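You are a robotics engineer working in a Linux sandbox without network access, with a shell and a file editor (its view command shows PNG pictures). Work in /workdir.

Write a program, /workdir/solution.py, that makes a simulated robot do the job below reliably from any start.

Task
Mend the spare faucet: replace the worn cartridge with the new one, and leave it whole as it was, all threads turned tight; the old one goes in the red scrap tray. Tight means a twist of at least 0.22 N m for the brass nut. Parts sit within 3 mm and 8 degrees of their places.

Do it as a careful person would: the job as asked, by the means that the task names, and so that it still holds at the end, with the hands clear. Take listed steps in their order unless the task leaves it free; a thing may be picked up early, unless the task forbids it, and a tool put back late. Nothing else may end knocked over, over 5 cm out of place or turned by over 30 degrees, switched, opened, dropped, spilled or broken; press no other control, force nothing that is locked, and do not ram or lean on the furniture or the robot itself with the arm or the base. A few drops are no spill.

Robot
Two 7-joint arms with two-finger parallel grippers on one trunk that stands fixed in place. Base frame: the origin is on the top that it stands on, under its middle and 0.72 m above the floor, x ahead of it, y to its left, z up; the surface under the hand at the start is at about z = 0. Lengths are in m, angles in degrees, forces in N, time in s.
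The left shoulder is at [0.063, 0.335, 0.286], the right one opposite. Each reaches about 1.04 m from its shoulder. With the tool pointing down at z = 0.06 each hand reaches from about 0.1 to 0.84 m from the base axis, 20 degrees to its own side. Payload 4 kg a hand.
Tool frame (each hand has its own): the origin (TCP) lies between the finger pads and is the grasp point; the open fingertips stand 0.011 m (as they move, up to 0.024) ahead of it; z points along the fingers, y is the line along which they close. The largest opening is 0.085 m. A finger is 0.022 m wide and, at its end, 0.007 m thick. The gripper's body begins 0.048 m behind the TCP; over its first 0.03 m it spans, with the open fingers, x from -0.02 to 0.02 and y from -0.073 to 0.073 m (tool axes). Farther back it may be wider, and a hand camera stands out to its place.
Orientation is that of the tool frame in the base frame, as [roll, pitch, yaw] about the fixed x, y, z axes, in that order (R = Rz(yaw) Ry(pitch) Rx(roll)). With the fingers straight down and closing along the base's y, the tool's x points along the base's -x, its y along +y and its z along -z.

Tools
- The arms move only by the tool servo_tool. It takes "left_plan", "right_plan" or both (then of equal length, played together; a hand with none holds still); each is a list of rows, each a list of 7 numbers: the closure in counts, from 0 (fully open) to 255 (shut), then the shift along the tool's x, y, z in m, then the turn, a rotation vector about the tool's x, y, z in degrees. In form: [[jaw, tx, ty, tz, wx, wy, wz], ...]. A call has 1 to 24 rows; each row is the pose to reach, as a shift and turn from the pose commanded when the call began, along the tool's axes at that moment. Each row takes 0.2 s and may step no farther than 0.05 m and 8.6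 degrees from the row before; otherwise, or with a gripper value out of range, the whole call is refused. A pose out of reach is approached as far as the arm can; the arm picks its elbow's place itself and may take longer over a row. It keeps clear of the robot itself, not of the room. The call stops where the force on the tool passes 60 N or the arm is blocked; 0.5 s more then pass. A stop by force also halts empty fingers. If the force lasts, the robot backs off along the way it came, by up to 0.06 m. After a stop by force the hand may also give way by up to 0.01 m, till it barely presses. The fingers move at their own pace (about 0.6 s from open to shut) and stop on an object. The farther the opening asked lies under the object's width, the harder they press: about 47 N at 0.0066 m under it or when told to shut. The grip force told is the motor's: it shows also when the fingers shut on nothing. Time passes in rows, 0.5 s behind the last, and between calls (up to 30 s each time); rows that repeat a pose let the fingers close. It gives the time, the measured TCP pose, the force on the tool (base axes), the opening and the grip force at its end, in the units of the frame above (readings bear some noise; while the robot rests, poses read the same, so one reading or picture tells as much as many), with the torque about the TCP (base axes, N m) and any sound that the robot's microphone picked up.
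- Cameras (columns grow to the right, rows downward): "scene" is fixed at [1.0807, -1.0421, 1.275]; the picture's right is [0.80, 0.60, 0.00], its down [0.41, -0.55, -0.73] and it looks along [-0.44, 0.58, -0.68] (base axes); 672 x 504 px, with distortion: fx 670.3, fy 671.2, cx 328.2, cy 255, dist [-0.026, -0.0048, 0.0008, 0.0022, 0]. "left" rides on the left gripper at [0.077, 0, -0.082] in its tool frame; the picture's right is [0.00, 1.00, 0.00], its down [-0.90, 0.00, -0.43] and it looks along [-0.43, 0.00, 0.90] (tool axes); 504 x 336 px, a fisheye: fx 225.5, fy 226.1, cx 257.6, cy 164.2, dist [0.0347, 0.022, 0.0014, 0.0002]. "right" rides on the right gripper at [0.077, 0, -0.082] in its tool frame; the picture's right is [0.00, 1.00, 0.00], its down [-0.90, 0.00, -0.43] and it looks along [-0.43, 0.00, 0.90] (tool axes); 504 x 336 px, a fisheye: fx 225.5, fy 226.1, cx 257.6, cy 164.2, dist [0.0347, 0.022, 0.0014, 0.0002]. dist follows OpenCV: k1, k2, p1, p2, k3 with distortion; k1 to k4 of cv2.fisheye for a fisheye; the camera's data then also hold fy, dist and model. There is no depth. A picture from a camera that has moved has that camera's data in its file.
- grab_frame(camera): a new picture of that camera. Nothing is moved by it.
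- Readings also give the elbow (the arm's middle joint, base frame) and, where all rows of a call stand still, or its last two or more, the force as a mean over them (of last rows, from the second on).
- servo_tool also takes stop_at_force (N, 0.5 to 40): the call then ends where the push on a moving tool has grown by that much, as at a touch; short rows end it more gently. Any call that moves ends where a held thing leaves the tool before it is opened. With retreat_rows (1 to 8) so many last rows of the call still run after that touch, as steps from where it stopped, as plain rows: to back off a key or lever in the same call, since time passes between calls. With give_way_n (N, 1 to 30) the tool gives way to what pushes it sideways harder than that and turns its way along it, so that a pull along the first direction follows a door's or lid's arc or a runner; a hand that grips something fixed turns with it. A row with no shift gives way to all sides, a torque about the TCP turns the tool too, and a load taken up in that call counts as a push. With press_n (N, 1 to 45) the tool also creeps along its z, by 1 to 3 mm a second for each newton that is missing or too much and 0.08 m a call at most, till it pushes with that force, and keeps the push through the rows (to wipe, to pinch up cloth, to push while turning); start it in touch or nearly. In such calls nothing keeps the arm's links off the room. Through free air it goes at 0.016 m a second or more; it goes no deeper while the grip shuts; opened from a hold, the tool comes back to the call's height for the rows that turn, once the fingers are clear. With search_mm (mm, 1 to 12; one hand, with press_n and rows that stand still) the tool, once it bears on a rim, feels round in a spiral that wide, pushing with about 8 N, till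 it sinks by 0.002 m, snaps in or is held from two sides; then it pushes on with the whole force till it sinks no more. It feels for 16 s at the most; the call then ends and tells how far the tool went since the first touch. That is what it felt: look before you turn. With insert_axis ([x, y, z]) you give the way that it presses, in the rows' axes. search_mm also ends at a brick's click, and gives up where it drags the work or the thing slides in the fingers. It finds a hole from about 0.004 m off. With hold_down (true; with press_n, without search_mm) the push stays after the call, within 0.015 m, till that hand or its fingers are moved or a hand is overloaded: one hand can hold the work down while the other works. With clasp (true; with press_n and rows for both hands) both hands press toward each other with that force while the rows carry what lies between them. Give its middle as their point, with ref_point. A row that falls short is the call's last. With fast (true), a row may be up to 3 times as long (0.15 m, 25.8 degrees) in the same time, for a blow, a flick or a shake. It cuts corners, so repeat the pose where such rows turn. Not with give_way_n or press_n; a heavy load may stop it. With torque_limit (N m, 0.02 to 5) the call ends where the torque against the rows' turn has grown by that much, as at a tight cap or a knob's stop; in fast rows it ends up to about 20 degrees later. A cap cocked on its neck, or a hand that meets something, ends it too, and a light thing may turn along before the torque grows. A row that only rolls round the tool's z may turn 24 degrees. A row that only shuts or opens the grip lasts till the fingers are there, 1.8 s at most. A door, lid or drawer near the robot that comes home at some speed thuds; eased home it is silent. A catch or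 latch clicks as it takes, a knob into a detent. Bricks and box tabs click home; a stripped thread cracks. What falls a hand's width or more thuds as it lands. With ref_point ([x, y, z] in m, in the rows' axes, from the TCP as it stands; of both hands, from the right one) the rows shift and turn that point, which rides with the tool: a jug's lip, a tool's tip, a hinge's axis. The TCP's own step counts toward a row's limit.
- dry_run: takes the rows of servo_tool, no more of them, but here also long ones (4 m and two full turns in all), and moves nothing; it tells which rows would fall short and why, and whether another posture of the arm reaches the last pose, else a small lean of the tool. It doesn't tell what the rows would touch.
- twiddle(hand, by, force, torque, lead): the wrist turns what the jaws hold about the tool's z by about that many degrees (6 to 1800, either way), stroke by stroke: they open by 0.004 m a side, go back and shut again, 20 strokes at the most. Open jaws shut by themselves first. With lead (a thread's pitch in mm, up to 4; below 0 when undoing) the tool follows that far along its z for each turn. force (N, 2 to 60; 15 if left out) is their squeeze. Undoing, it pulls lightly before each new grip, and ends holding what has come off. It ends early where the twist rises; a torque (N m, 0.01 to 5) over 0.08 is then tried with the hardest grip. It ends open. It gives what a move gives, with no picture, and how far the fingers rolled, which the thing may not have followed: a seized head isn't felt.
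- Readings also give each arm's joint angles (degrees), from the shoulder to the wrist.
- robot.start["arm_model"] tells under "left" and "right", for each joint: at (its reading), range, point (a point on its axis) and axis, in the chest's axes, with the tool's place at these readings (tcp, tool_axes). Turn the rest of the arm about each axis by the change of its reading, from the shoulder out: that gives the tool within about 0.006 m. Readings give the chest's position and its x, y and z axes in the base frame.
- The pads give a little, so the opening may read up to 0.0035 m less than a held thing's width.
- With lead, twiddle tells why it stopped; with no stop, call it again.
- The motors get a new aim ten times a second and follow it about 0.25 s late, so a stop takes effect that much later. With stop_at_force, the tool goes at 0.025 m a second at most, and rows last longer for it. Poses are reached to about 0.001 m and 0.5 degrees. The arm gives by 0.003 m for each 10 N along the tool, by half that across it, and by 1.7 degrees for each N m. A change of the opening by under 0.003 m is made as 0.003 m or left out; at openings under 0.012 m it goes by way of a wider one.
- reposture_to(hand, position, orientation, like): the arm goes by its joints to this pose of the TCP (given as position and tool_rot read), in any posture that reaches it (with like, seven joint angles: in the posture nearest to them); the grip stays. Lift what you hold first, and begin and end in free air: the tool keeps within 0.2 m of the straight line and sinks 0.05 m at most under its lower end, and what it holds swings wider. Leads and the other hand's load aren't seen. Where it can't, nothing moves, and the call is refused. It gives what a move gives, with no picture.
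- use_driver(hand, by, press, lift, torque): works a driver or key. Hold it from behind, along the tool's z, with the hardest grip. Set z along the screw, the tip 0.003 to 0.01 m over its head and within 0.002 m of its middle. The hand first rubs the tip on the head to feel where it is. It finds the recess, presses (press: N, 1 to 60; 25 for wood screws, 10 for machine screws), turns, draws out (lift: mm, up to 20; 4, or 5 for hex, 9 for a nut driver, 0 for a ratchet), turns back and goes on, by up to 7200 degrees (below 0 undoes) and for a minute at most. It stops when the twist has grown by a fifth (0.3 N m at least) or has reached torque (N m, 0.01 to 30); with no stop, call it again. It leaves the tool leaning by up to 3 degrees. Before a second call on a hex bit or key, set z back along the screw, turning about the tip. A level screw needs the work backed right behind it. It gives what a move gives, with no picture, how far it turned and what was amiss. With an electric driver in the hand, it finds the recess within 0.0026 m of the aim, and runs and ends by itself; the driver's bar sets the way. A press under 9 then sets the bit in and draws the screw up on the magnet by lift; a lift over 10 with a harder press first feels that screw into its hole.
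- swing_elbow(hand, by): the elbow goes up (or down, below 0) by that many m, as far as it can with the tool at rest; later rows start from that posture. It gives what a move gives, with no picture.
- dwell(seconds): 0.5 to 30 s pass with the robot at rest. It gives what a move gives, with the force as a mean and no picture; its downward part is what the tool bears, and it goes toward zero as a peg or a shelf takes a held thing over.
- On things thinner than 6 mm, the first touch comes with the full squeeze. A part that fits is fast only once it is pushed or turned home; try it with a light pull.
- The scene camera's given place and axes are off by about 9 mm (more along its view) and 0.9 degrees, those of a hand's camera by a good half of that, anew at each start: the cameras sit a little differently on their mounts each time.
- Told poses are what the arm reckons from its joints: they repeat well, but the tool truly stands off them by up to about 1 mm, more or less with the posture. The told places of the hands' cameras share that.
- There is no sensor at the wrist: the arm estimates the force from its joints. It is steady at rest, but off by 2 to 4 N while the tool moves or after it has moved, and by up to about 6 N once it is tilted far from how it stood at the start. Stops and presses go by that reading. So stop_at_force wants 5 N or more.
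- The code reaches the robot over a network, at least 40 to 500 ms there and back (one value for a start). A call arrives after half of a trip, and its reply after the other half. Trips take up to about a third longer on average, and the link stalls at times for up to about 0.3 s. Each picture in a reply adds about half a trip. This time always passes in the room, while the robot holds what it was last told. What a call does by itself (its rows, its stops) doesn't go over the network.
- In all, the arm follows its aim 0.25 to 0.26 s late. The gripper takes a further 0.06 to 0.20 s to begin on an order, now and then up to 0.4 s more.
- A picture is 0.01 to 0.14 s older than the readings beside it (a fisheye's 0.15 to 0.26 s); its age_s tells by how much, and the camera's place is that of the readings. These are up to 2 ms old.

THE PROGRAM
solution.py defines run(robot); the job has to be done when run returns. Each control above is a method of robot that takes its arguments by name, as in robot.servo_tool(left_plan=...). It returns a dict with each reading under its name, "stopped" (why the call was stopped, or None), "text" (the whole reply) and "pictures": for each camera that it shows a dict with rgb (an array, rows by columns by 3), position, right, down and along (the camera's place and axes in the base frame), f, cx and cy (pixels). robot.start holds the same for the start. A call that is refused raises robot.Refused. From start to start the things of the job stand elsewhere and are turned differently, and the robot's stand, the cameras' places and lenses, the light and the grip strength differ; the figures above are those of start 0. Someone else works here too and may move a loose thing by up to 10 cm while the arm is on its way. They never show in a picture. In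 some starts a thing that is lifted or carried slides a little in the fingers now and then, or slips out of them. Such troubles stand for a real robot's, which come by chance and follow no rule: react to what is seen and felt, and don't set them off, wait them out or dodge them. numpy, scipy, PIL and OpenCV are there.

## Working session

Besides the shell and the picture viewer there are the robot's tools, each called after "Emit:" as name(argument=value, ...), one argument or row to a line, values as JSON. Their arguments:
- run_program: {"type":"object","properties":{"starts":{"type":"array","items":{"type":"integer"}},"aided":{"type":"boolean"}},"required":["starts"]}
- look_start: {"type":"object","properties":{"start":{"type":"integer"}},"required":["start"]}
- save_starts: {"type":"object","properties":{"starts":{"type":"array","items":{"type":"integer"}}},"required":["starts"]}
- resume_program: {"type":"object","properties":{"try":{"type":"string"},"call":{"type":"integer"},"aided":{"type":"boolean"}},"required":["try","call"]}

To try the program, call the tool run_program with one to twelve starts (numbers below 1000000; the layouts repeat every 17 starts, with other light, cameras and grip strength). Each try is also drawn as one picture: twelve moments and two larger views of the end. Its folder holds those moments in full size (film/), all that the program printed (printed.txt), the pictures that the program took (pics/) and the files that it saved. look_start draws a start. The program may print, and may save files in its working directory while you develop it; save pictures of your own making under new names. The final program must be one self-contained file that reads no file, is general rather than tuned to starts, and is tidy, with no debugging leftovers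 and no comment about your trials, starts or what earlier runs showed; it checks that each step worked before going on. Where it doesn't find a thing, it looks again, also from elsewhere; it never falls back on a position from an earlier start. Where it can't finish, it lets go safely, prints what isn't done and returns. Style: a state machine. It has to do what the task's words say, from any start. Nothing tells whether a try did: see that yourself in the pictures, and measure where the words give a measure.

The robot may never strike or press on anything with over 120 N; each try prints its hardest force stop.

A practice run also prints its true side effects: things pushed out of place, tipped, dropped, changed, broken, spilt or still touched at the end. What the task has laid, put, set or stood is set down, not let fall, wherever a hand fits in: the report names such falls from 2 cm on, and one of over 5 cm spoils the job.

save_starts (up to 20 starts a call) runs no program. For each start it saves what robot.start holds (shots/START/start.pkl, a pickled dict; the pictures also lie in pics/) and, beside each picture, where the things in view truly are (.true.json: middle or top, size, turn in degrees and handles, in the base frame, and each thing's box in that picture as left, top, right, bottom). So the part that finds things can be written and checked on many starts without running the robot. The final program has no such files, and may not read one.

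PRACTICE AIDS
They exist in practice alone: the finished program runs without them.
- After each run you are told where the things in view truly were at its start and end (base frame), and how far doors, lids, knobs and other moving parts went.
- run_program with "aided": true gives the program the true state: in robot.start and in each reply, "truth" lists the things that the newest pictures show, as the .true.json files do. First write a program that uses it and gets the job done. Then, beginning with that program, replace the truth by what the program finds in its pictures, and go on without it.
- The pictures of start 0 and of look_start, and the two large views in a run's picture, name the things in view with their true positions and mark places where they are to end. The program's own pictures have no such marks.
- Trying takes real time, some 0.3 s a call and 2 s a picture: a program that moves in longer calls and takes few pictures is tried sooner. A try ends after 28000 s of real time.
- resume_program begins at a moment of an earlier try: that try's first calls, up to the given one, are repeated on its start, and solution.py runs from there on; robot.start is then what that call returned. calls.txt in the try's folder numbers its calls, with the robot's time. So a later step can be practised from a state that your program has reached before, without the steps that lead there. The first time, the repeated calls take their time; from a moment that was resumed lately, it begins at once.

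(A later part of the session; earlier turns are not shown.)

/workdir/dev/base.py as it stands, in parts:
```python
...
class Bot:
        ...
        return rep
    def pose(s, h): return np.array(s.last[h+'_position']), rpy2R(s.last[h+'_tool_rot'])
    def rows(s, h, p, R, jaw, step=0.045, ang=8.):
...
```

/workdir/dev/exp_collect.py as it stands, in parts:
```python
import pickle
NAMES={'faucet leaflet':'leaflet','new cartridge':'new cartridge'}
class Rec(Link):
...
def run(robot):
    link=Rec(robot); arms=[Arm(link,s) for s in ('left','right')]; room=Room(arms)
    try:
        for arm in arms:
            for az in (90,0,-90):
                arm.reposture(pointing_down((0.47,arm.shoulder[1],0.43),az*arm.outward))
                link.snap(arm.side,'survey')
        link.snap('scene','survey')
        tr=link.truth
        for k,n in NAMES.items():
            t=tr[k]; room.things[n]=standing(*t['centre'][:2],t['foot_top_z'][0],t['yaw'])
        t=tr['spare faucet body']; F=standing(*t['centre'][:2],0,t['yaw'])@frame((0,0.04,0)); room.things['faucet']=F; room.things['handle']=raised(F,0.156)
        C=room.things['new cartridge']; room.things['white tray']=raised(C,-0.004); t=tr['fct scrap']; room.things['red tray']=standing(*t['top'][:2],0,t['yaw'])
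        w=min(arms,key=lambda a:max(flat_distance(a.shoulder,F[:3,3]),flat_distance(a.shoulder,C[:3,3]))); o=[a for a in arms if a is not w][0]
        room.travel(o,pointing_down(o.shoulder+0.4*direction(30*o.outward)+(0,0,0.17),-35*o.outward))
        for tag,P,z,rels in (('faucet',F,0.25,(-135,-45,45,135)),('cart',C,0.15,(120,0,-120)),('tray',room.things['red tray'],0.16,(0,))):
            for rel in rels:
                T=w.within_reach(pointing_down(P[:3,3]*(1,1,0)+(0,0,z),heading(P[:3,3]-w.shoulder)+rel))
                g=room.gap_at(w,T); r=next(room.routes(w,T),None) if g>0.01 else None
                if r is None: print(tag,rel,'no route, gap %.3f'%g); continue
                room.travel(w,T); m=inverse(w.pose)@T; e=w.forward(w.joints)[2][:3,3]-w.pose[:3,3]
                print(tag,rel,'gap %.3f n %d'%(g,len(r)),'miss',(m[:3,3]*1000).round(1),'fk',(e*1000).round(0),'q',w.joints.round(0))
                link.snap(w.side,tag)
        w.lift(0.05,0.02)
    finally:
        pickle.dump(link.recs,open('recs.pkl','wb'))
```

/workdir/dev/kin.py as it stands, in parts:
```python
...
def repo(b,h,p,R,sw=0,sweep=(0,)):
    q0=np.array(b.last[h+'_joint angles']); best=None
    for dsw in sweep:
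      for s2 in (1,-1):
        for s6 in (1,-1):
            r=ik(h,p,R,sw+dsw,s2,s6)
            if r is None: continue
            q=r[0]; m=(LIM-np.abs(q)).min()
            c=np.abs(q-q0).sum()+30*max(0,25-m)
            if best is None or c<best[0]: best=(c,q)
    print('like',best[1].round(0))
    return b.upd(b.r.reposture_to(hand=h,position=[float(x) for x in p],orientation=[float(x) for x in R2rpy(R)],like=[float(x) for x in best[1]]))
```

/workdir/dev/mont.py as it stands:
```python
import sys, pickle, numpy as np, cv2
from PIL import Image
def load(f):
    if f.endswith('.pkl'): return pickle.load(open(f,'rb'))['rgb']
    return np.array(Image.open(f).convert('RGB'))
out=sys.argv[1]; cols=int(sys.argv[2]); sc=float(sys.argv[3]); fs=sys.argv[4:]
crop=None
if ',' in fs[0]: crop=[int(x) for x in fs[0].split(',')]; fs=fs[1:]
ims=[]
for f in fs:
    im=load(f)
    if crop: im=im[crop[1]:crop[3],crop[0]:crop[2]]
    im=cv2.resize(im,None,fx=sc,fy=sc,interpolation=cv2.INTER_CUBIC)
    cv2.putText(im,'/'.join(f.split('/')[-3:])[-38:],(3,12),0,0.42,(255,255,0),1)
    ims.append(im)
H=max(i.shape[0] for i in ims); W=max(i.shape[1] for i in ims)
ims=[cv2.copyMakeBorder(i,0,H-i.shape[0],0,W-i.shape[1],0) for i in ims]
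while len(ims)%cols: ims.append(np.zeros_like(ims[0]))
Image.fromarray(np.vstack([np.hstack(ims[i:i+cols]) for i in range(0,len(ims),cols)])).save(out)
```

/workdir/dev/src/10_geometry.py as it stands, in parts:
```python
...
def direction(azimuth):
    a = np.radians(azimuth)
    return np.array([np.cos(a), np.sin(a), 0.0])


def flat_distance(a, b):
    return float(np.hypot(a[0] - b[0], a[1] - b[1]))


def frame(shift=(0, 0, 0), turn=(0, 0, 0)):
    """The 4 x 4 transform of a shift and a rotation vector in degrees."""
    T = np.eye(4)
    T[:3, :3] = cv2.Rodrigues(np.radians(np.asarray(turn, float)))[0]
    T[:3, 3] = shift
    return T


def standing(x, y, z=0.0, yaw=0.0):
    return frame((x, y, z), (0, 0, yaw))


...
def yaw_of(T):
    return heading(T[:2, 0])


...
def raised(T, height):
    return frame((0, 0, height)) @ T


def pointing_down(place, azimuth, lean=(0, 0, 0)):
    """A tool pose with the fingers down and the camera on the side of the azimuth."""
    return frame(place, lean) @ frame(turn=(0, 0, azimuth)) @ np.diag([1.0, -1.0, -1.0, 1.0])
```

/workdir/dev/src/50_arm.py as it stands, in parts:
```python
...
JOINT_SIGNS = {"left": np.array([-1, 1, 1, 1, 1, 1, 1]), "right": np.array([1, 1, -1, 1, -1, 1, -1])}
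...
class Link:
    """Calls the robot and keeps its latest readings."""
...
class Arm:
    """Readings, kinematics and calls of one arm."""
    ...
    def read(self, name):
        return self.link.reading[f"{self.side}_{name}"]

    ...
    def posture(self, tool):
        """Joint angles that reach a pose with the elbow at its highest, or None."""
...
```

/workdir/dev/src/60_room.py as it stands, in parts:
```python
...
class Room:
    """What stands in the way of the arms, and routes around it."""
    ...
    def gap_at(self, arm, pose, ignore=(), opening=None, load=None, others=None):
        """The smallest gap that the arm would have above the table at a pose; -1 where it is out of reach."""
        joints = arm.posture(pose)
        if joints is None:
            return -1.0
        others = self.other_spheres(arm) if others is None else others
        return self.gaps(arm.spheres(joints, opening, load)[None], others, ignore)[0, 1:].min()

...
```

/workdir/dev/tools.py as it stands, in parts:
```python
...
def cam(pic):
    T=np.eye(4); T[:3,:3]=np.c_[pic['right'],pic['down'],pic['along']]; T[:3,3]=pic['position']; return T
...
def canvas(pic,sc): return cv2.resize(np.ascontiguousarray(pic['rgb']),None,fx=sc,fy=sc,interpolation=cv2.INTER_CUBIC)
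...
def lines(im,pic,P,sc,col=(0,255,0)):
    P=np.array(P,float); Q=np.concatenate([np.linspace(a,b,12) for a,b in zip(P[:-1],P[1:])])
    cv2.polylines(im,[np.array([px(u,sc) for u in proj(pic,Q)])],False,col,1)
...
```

View /tmp/a.png

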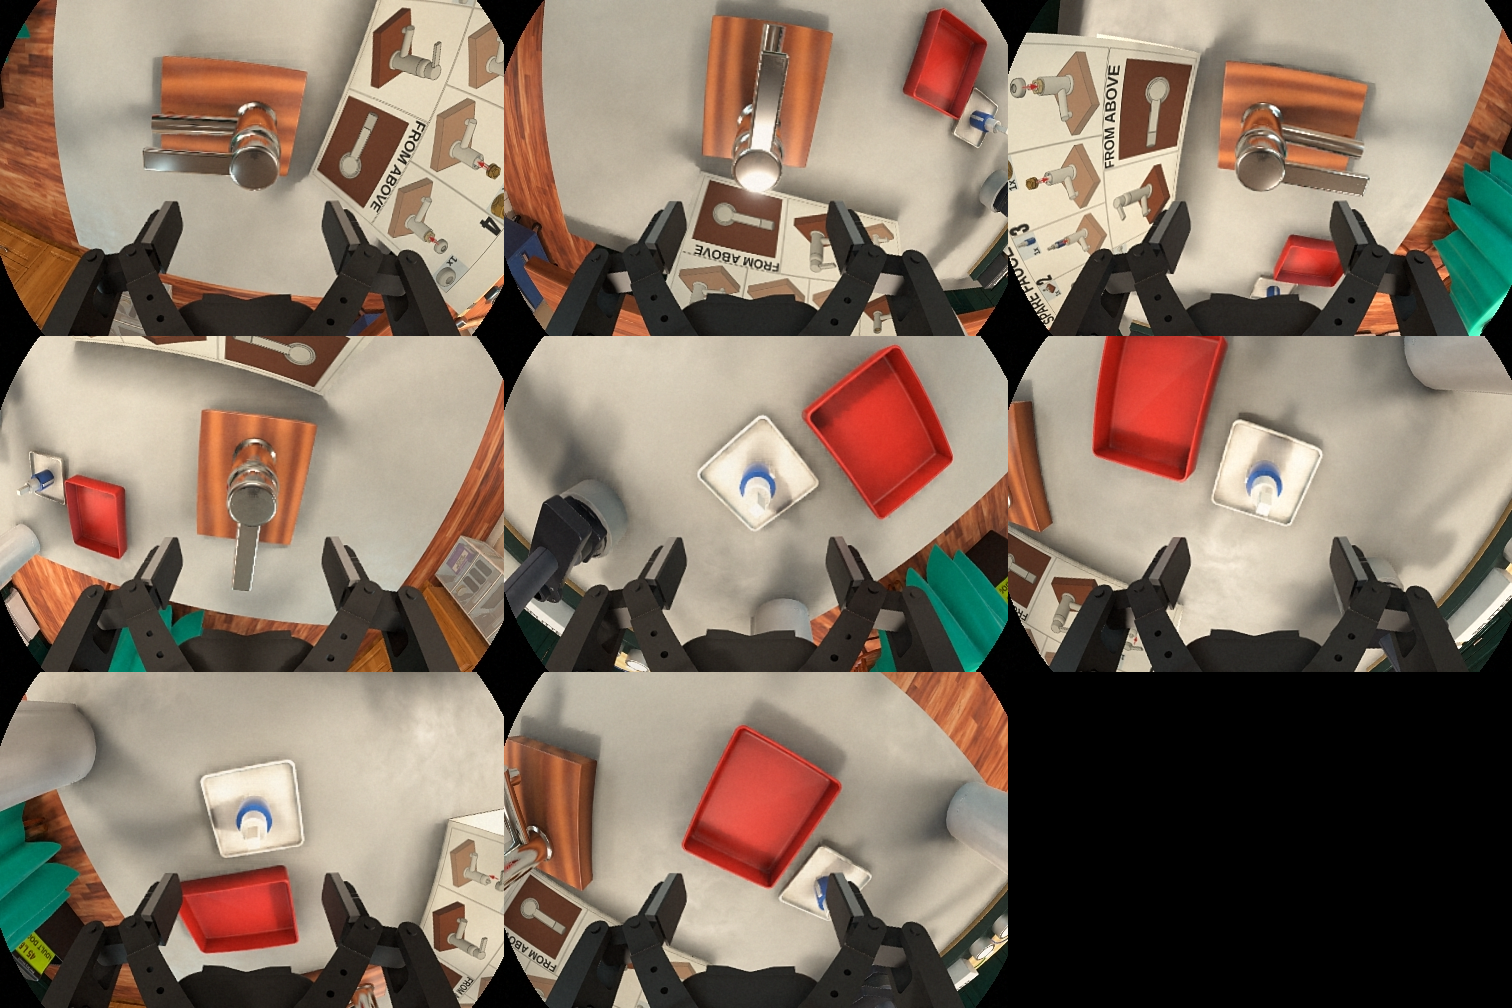

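View /tmp/b.png

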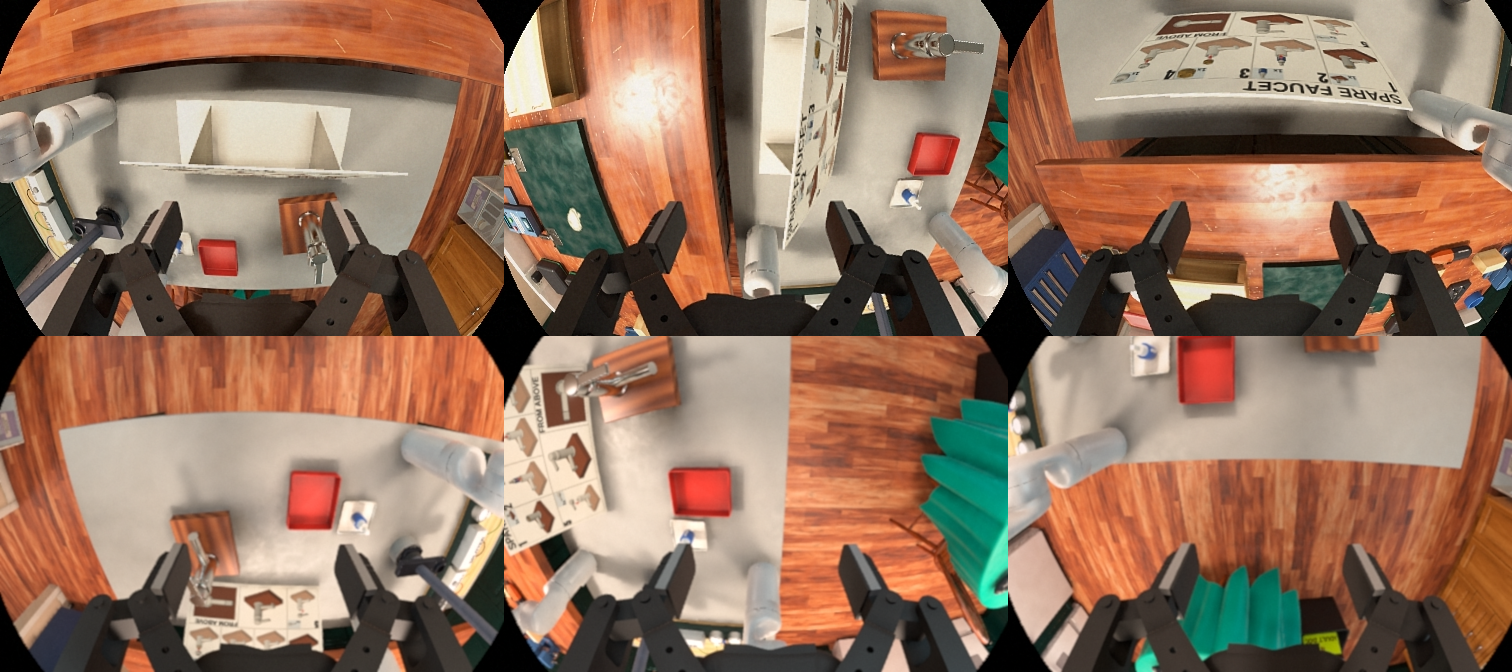

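```bash
cd /workdir; cat > dev/lay.py <<'E'
import sys,glob,pickle,os
sys.path.insert(0,'/workdir/dev')
def source():
    g={}
    src=''.join(open(f).read() for f in sorted(glob.glob('/workdir/dev/src/*.py')))
    open('/tmp/src_all.py','w').write(src)
    import types
    m=types.ModuleType('src_all'); sys.modules['src_all']=m
    exec(compile(src,'/tmp/src_all.py','exec'),m.__dict__); return m.__dict__
globals().update({k:v for k,v in source().items() if not k.startswith('__')})
def things_from(tr):
    th={}
    t=tr['faucet leaflet']; th['leaflet']=standing(*t['centre'][:2],0,t['yaw'])
    t=tr['new cartridge']; th['new cartridge']=C=standing(*t['centre'][:2],t['foot_top_z'][0],t['yaw'])
    t=tr['spare faucet body']; th['faucet']=F=standing(*t['centre'][:2],0,t['yaw'])@frame((0,0.04,0)); th['handle']=raised(F,0.156)
    t=tr.get('white spares tray'); th['white tray']=standing(*t['centre'][:2],0,t['yaw']) if t else raised(C,-0.004)
    t=tr['fct scrap']; th['red tray']=standing(*t['top'][:2],0,t['yaw'])
    return th
def layouts():
    f='/workdir/dev/layouts.pkl'
    if not os.path.exists(f):
        out={}
        for d in sorted(glob.glob('/workdir/runs/02[35]_start1*')):
            r=pickle.load(open(d+'/recs.pkl','rb')); out[int(d.split('start')[1])%17]=(r[-1]['truth'],r[0]['reading'])
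        pickle.dump(out,open(f,'wb'))
    return dict(sorted(pickle.load(open(f,'rb')).items()))
class FakeRobot:
    def __init__(s,start): s.start=start
def setup(n):
    tr,rd=layouts()[n]; link=Link(FakeRobot(rd)); arms=[Arm(link,s) for s in('left','right')]; room=Room(arms); room.things=things_from(tr)
    return link,arms,room
def put(arm,T):
    arm.link.reading[arm.side+'_joint angles']=arm.posture(T)*JOINT_SIGNS[arm.side]
    arm.link.reading[arm.side+'_position']=T[:3,3].copy(); arm.link.reading[arm.side+'_tool_rot']=Rotation.from_matrix(T[:3,:3]).as_euler('xyz',degrees=True)
E
cat > /tmp/f.py <<'E'
import sys; sys.path.insert(0,'/workdir/dev')
from lay import *
far=np.array([[0,0,5,0.01]])
for n in layouts():
    link,arms,room=setup(n); th=room.things; F=th['faucet']
    print(n,' '.join('%s(%.2f,%.2f,%4.0f)'%(k[:5],*T[:2,3],yaw_of(T)) for k,T in th.items() if k not in('handle','white tray')))
    for w in arms:
        o=[a for a in arms if a is not w][0]
        okF=[a for a in range(-180,180,15) if all(room.gap_at(w,pointing_down(F[:3,3]+(0,0,z),yaw_of(F)+a),('faucet','handle'),others=far)>0.01 for z in(0.158,0.26))]
        C=th['new cartridge']
        okC=[a for a in range(-180,180,15) if all(room.gap_at(w,pointing_down(C[:3,3]+(0,0,z),a),('new cartridge','white tray'),opening=0.06,others=far)>0.005 for z in(0.07,0.14))]
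        R=th['red tray']
        okR=[a for a in range(-180,180,15) if all(room.gap_at(w,pointing_down(R[:3,3]+(0,0,z),a),('red tray',),opening=0.04,others=far)>0.005 for z in(0.075,0.14))]
        hs=[]
        for a in range(-105,106,15):
            az=yaw_of(F)+90+a; best=-1
            for tilt in (42,50,58):
                T=pointing_down(F[:3,3]+0.027*direction(az)+(0,0,0.049),az,tilt*direction(az+90))
                g=room.gap_at(o,T,('faucet','handle'),others=far); best=max(best,g)
            if best>0.01: hs.append(a)
        print('   worker',w.side,'dF %.2f dC %.2f dR %.2f'%tuple(flat_distance(w.shoulder,X[:3,3]) for X in(F,C,R)),'nF',len(okF),'nC',len(okC),'nR',len(okR),'hold',hs)
E
time python3 /tmp/f.py
```

```text
0 leafl(0.36,0.23, -20) new c(0.17,-0.12,   6) fauce(0.58,-0.10, -25) red t(0.34,-0.17,  87)
   worker left dF 0.67 dC 0.46 dR 0.57 nF 23 nC 23 nR 23 hold [-105, 15, 30, 45, 60, 75, 90, 105]
   worker right dF 0.57 dC 0.23 dR 0.33 nF 22 nC 0 nR 23 hold [-15, 0, 15, 30, 45, 60, 90, 105]
1 leafl(0.55,-0.05, -78) new c(0.18,0.22, -94) fauce(0.29,-0.22, -57) red t(0.16,0.05, -23)
   worker left dF 0.59 dC 0.16 dR 0.29 nF 22 nC 0 nR 22 hold [-105, -90, -75, -60, -45, -30, -15, 0, 15, 30, 45, 60, 75, 90, 105]
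   worker right dF 0.25 dC 0.56 dR 0.39 nF 22 nC 20 nR 23 hold [-30, -15, 0, 15, 30, 45, 60, 90, 105]
2 leafl(0.49,0.08,-105) new c(0.17,0.22,-104) fauce(0.25,-0.15, -86) red t(0.14,0.06, -85)
   worker left dF 0.52 dC 0.16 dR 0.28 nF 22 nC 0 nR 23 hold [-75, -60, -45, -30, -15, 45, 60, 75, 90]
   worker right dF 0.26 dC 0.56 dR 0.40 nF 22 nC 19 nR 22 hold [-30, 45, 60, 75, 90]
3 leafl(0.46,0.25,   5) new c(0.23,-0.12,  -6) fauce(0.65,-0.03, -27) red t(0.41,-0.14,  99)
   worker left dF 0.69 dC 0.48 dR 0.59 nF 0 nC 22 nR 22 hold [60, 75, 90, 105]
   worker right dF 0.66 dC 0.27 dR 0.40 nF 22 nC 22 nR 23 hold [15, 30, 45, 60, 75, 90, 105]
4 leafl(0.44,-0.20, 170) new c(0.73,0.12,-159) fauce(0.29,0.13,-107) red t(0.47,0.17, -90)
   worker left dF 0.31 dC 0.71 dR 0.44 nF 22 nC 22 nR 22 hold [-90, -75, -60, -45, -30, -15]
   worker right dF 0.51 dC 0.81 dR 0.64 nF 22 nC 0 nR 22 hold [-105, -90, -75, -60, -45, -30, -15, 75, 90, 105]
5 leafl(0.49,0.24,  -1) new c(0.23,-0.13,  -3) fauce(0.67,-0.06,  35) red t(0.41,-0.04, 170)
   worker left dF 0.73 dC 0.49 dR 0.51 nF 0 nC 22 nR 23 hold [-15, 0, 15, 30, 45, 60, 90, 105]
   worker right dF 0.66 dC 0.27 dR 0.46 nF 22 nC 22 nR 22 hold [-45, -30, -15, 0, 15, 30, 45, 60, 75, 90]
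6 leafl(0.55,-0.01, -76) new c(0.19,0.32, -78) fauce(0.25,-0.15,-137) red t(0.15,0.14, -36)
   worker left dF 0.52 dC 0.13 dR 0.21 nF 22 nC 0 nR 0 hold [-30, -15, 0, 15, 30, 45, 60, 75, 90, 105]
   worker right dF 0.26 dC 0.66 dR 0.48 nF 23 nC 6 nR 22 hold [30, 45, 60, 75, 90, 105]
7 leafl(0.55,-0.20, 176) new c(0.75,0.12, 159) fauce(0.32,0.06, 166) red t(0.55,0.14, -33)
   worker left dF 0.38 dC 0.72 dR 0.53 nF 23 nC 0 nR 22 hold [-105, -90, -75, -60, -45, 0, 45, 60, 75, 90, 105]
   worker right dF 0.47 dC 0.83 dR 0.68 nF 22 nC 0 nR 23 hold [-75, -60, -45, -30, -15, 0, 45, 60, 75, 90, 105]
8 leafl(0.48,0.23,  -3) new c(0.20,-0.12,  -2) fauce(0.61,0.01,   6) red t(0.34,-0.17, -91)
   worker left dF 0.64 dC 0.47 dR 0.58 nF 22 nC 22 nR 23 hold [45, 60, 75, 90, 105]
   worker right dF 0.65 dC 0.25 dR 0.32 nF 22 nC 22 nR 23 hold [45, 60, 75, 90, 105]
9 leafl(0.57,-0.05, -96) new c(0.19,0.20,-120) fauce(0.30,-0.18, -67) red t(0.19,0.02,-161)
   worker left dF 0.57 dC 0.18 dR 0.33 nF 22 nC 0 nR 22 hold [-105, -90, -75, -60, -45, -15, 0, 15, 30, 45, 60, 75, 90, 105]
   worker right dF 0.29 dC 0.54 dR 0.37 nF 22 nC 23 nR 22 hold [-15, 0, 15, 30, 45, 60, 75, 105]
10 leafl(0.50,0.19, -18) new c(0.20,-0.11,   1) fauce(0.70,-0.10, -12) red t(0.36,-0.12, 119)
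   worker left dF 0.77 dC 0.47 dR 0.55 nF 0 nC 22 nR 22 hold [45, 60, 75, 90, 105]
   worker right dF 0.68 dC 0.26 dR 0.37 nF 0 nC 22 nR 22 hold [45, 60, 75, 90, 105]
11 leafl(0.49,0.22,   6) new c(0.17,-0.12, -17) fauce(0.57,-0.09,  41) red t(0.33,-0.04,  76)
   worker left dF 0.66 dC 0.46 dR 0.46 nF 22 nC 23 nR 22 hold [-45, -30, -15, 0, 15, 30, 45, 60, 90, 105]
   worker right dF 0.56 dC 0.24 dR 0.40 nF 23 nC 23 nR 23 hold [-75, -60, -45, -30, -15, 0, 15, 30, 45, 60, 75, 90, 105]
12 leafl(0.44,0.16,   4) new c(0.14,-0.11,  -1) fauce(0.67,-0.07,   3) red t(0.31,-0.07, 121)
   worker left dF 0.73 dC 0.45 dR 0.48 nF 0 nC 22 nR 23 hold [30, 45, 60, 75, 90, 105]
   worker right dF 0.67 dC 0.23 dR 0.36 nF 22 nC 0 nR 23 hold [-15, 30, 45, 60, 75, 90, 105]
13 leafl(0.51,-0.23, 166) new c(0.70,0.12, 156) fauce(0.23,0.03, 148) red t(0.51,0.14,  77)
   worker left dF 0.35 dC 0.67 dR 0.49 nF 23 nC 22 nR 22 hold [-105, -90, 90, 105]
   worker right dF 0.40 dC 0.78 dR 0.65 nF 22 nC 0 nR 23 hold [-15, 0, 15, 30, 90, 105]
14 leafl(0.40,0.05, -52) new c(0.06,-0.11, -44) fauce(0.43,-0.48, -69) red t(0.23,-0.18, -62)
   worker left dF 0.89 dC 0.44 dR 0.54 nF 0 nC 21 nR 22 hold [-105, -90, -75, -60, -45, -30, -15, 0, 15, 30, 45, 60, 75, 90]
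   worker right dF 0.40 dC 0.22 dR 0.22 nF 22 nC 0 nR 0 hold [60, 75, 90, 105]
15 leafl(0.46,0.24,  -2) new c(0.07,-0.12, -19) fauce(0.56,-0.19, -10) red t(0.30,-0.08,-113)
   worker left dF 0.72 dC 0.46 dR 0.47 nF 0 nC 23 nR 23 hold [-105, -15, 0, 15, 30, 45, 60, 75, 90, 105]
   worker right dF 0.52 dC 0.21 dR 0.35 nF 22 nC 0 nR 23 hold [-15, 0, 15, 30, 45, 60, 75, 90, 105]
16 leafl(0.45,0.14,  -6) new c(0.08,-0.13, -10) fauce(0.58,-0.14, -29) red t(0.26,-0.12, 133)
   worker left dF 0.70 dC 0.46 dR 0.49 nF 0 nC 22 nR 22 hold [-105, 15, 30, 45, 60, 75, 90, 105]
   worker right dF 0.56 dC 0.20 dR 0.29 nF 22 nC 0 nR 23 hold [0, 15, 30, 45, 60, 90, 105]
real	0m2.226s
user	0m2.307s
sys	0m0.084s
```

```bash
cd /workdir; cat dev/base.py | head -120; ls runs/009_start0 runs/010_start0 runs/011_start0 | tr '\n' ' '
```

```text
import numpy as np, cv2, pickle, json
from scipy.spatial.transform import Rotation as Rot

def rpy2R(r): return Rot.from_euler('xyz', r, degrees=True).as_matrix()
def R2rpy(R): return Rot.from_matrix(R).as_euler('xyz', degrees=True)
def Rz(a): return Rot.from_euler('z', a, degrees=True).as_matrix()
def down(yaw): return Rz(yaw) @ np.diag([-1., 1., -1.])
CAM_P = np.array([0.077, 0, -0.082])
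CAM_R = np.array([[0,1,0],[-0.9035,0,-0.4286],[-0.4286,0,0.9035]]).T

class Bot:
    def __init__(s, robot):
        s.r = robot; s.last = dict(robot.start); s.jaw = {'left':0,'right':0}; s.n=0
        s.truth={}
        s.upd(robot.start)
    def upd(s, rep):
        s.last.update(rep)
        for t in rep.get('truth',[]) if isinstance(rep.get('truth',[]),list) else rep['truth'].get('things',[]):
            s.truth[t['name']]=t
        return rep
    def pose(s, h): return np.array(s.last[h+'_position']), rpy2R(s.last[h+'_tool_rot'])
    def rows(s, h, p, R, jaw, step=0.045, ang=8.):
        p0,R0 = s.pose(h)
        d = R0.T@(np.array(p)-p0); w = Rot.from_matrix(R0.T@R).as_rotvec(degrees=True)
        n = max(1,int(np.ceil(max(np.linalg.norm(d)/step, np.linalg.norm(w)/ang))))
        return [[jaw,*(d*k/n),*(w*k/n)] for k in range(1,n+1)]
    def move(s, h, p, R, jaw=None, step=0.045, ang=8., **kw):
        if jaw is not None: s.jaw[h]=jaw
        for _ in range(6):
            rows = s.rows(h,p,R,s.jaw[h],step,ang)
            rep = s.upd(s.r.servo_tool(**{h+'_plan':[[float(x) for x in r] for r in rows[:24]]}, **kw))
            if rep['stopped']: print('STOP', rep['stopped'])
            if len(rows)<=24 or rep['stopped']: break
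        return rep
    def plan(s,h,rows,**kw):
        s.jaw[h]=rows[-1][0]
        return s.upd(s.r.servo_tool(**{h+'_plan':[[float(x) for x in r] for r in rows]}, **kw))
    def grab(s, cam, name=None):
        rep = s.upd(s.r.grab_frame(camera=cam))
        pic = rep['pictures'][cam]
        if name:
            pickle.dump(pic,open(name+'.pkl','wb'))
        return pic
    def show(s,h,tag=''):
        L=s.last
        print(tag, 't',L['time_s'],'p',L[h+'_position'],'r',L[h+'_tool_rot'],'F',L[h+'_wrist_force'],'M',L[h+'_moment'],'w',L[h+'_grip_width'],'gf',L[h+'_finger_force'],'stop',(L['stopped'] or '')[:60])

def cam_pose(eye, target, up=(0,0,1)):
    z = np.array(target,float)-eye; z/=np.linalg.norm(z)
    x = np.cross(z, up); x/=np.linalg.norm(x)
    y = np.cross(z,x)
    Rc = np.c_[x,y,z]
    R = Rc@CAM_R.T
    U,_,V=np.linalg.svd(R); R=U@V
    return np.array(eye)-R@CAM_P, R
runs/009_start0: calls.txt d2.pkl e0.pkl e1.pkl e2.pkl film film.png pics printed.txt solution.py  runs/010_start0: b0.pkl b1.pkl b2.pkl b3.pkl b4.pkl b5.pkl c0.pkl c1.pkl c2.pkl calls.txt film film.png pics printed.txt solution.py  runs/011_start0: a0.pkl a1.pkl a2.pkl a3.pkl a4.pkl calls.txt film film.png pics printed.txt solution.py 
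```

```bash
cd /workdir; python3 dev/mont.py /tmp/a.png 3 2.2 140,90,380,300 runs/009_start0/e0.pkl runs/009_start0/e2.pkl runs/011_start0/a0.pkl runs/011_start0/a2.pkl runs/011_start0/a4.pkl runs/004_start0/a4.pkl runs/006_start0/d1.pkl runs/010_start0/b0.pkl runs/010_start0/c0.pkl
```

```text
(no output)
```

View /tmp/a.png

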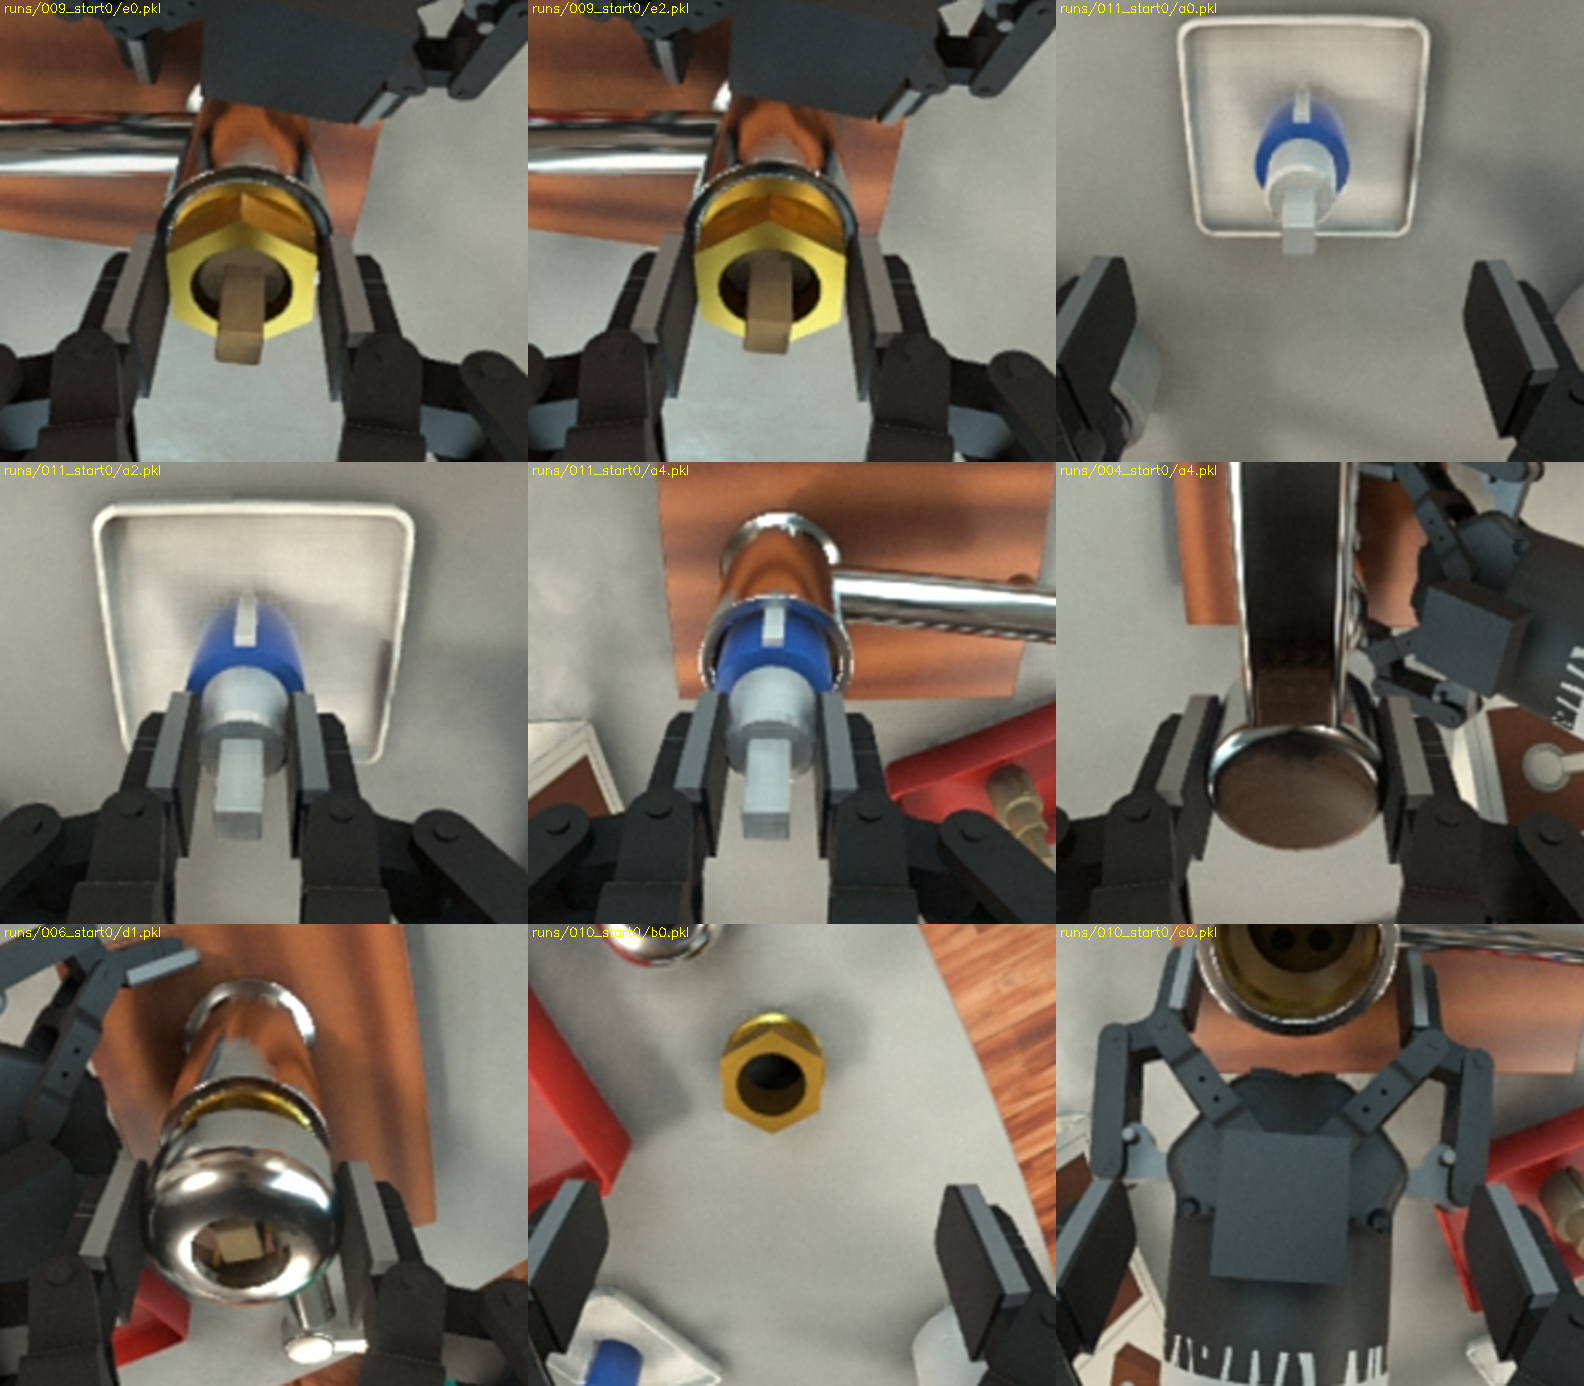

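```bash
cd /workdir; cat > /tmp/g.py <<'E'
import sys; sys.path.insert(0,'/workdir/dev')
from tools import *
pic=pickle.load(open('runs/011_start0/a2.pkl','rb'))
T=cam(pic)
CAM_R = np.array([[0,1,0],[-0.9035,0,-0.4286],[-0.4286,0,0.9035]]).T
Rt=T[:3,:3]@CAM_R.T; tcp=T[:3,3]-Rt@[0.077,0,-0.082]; print(tcp,Rt.round(3))
foot=tcp.copy(); foot[2]=0.004
ex=Rt[:,0]; ey=Rt[:,1]
sc=6; im=canvas(pic,sc)
def circ(r,z,col):
    t=np.linspace(0,2*np.pi,40)[:,None]; lines(im,pic,foot+r*(np.cos(t)*ex+np.sin(t)*ey)+(0,0,z),sc,col)
off=-0.0015*ey; foot=foot+off
for r,z in((0.0175,0),(0.0175,0.04),(0.012,0.04),(0.012,0.06)): circ(r,z,(0,255,0))
for z in(0.06,0.082): lines(im,pic,[foot+a*0.005*ex+b*0.005*ey+(0,0,z) for a,b in((1,1),(1,-1),(-1,-1),(-1,1),(1,1))],sc,(255,0,0))
lines(im,pic,[foot+0.0195*ex+b*0.002*ey+(0,0,z) for z,b in((0.005,1),(0.005,-1),(0.035,-1),(0.035,1),(0.005,1))],sc,(255,0,0))
Image.fromarray(im[130*sc:280*sc,200*sc:310*sc]).save('/tmp/a.png')
E
python3 /tmp/g.py; grep -n "grab\|move\|show" runs/011_start0/solution.py | tail -30; cat runs/011_start0/printed.txt | cut -c1-200 | head -20
```

```text
[ 0.16319791 -0.12147012  0.07374892] [[ 0.995  0.104 -0.004]
 [ 0.104 -0.995  0.006]
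 [-0.003 -0.007 -1.   ]]
27:    def move(s, h, p, R, jaw=None, step=0.045, ang=8., **kw):
38:    def grab(s, cam, name=None):
39:        rep = s.upd(s.r.grab_frame(camera=cam))
44:    def show(s,h,tag=''):
97:    p,R=b.pose(g); b.move(g,p+[0,0.1,0.3],R)
98:    b.grab('scene'); print(T['spare faucet body'])
103:    b.move(h,c+[0,0,0.25],down(cy))
104:    b.move(h,c+[0,0,0.12],down(cy)); b.grab(h,'a0')
105:    b.move(h,c+[0,0,0.074],down(cy),step=0.01); b.show(h); b.grab(h,'a1')
106:    b.plan(h,[[255,0,0,0,0,0,0]]); b.show(h,'grip'); b.grab(h,'a2')
107:    b.move(h,c+[0,0,0.25],down(cy))
108:    b.move(h,f+[0,0,0.25],down(fy+180))
109:    b.move(h,f+[0,0,0.21],down(fy+180),step=0.01); b.grab(h,'a3'); b.show(h); print(short(T['new cartridge']))
110:    rep=b.move(h,f+[0,0,0.16],down(fy+180),step=0.003,stop_at_force=8); b.show(h,'touch'); b.grab(h,'a4')
112:        rep=b.plan(h,[[255,0,0,0,0,0,0]]*10,press_n=12+8*i); b.show(h,'press'); b.grab(h); print(short(T['new cartridge']),short(T['spare faucet body']))
{'name': 'spare faucet body', 'centre': [0.561, -0.136, 0.066], 'size': [0.16, 0.2, 0.132], 'yaw': -26.0, 'tilt': 0, 'foot_top_z': [0.0, 0.132]}
[ 0.57853485 -0.10004824  0.        ]
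 t 237.6 p [0.1636, -0.1211, 0.0737] r [-179.9, -0.3, 6.0] F [0.4, -1.1, -1.3] M [0.05, 0.05, -0.1] w 0.0851 gf 0.1 stop 
grip t 239.1 p [0.164, -0.1212, 0.0736] r [-179.6, 0.0, 6.0] F [-0.2, -0.7, -0.7] M [0.01, 0.02, -0.04] w 0.0241 gf 46.8 stop 
 t 244.9 p [0.5778, -0.0999, 0.2109] r [-179.8, 0.1, -26.5] F [0.4, 0.5, -1.4] M [-0.27, 0.03, -0.16] w 0.0241 gf 46.6 stop 
([0.578, -0.1, 0.182], -27.0, 0, [0.141, 0.224])
STOP stopped in row 11 (right hand): the force on the tool changed by as much as was asked; the commanded pose now lies on the row's line, as far along as the tool got
touch t 247.9 p [0.5792, -0.1003, 0.1863] r [-180.0, -0.4, -26.0] F [-0.3, -0.9, -3.6] M [0.06, -0.28, -0.03] w 0.0241 gf 46.2 stop stopped in row 11 (right hand): the force on the tool change
press t 250.5 p [0.5795, -0.1001, 0.1807] r [-180.0, -0.2, -26.0] F [-2.3, -0.4, 12.2] M [-0.03, -0.06, -0.01] w 0.0241 gf 47.0 stop 
([0.58, -0.1, 0.152], -26.0, 0, [0.111, 0.193]) ([0.561, -0.136, 0.066], -26.0, 0, [0.0, 0.132])
press t 253.2 p [0.5795, -0.1004, 0.1602] r [-180.0, -0.2, -25.9] F [-2.1, -0.6, 10.7] M [0.05, 0.08, -0.02] w 0.0241 gf 46.5 stop 
([0.58, -0.101, 0.132], -26.0, 0, [0.091, 0.173]) ([0.561, -0.136, 0.066], -26.0, 0, [0.0, 0.132])
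press t 255.9 p [0.5793, -0.1008, 0.1576] r [-179.9, -0.3, -26.0] F [-7.9, -3.7, 28.7] M [0.03, 0.3, 0.01] w 0.0241 gf 46.4 stop 
([0.58, -0.101, 0.129], -26.0, 0, [0.088, 0.17]) ([0.561, -0.136, 0.066], -26.0, 0, [0.0, 0.132])
```

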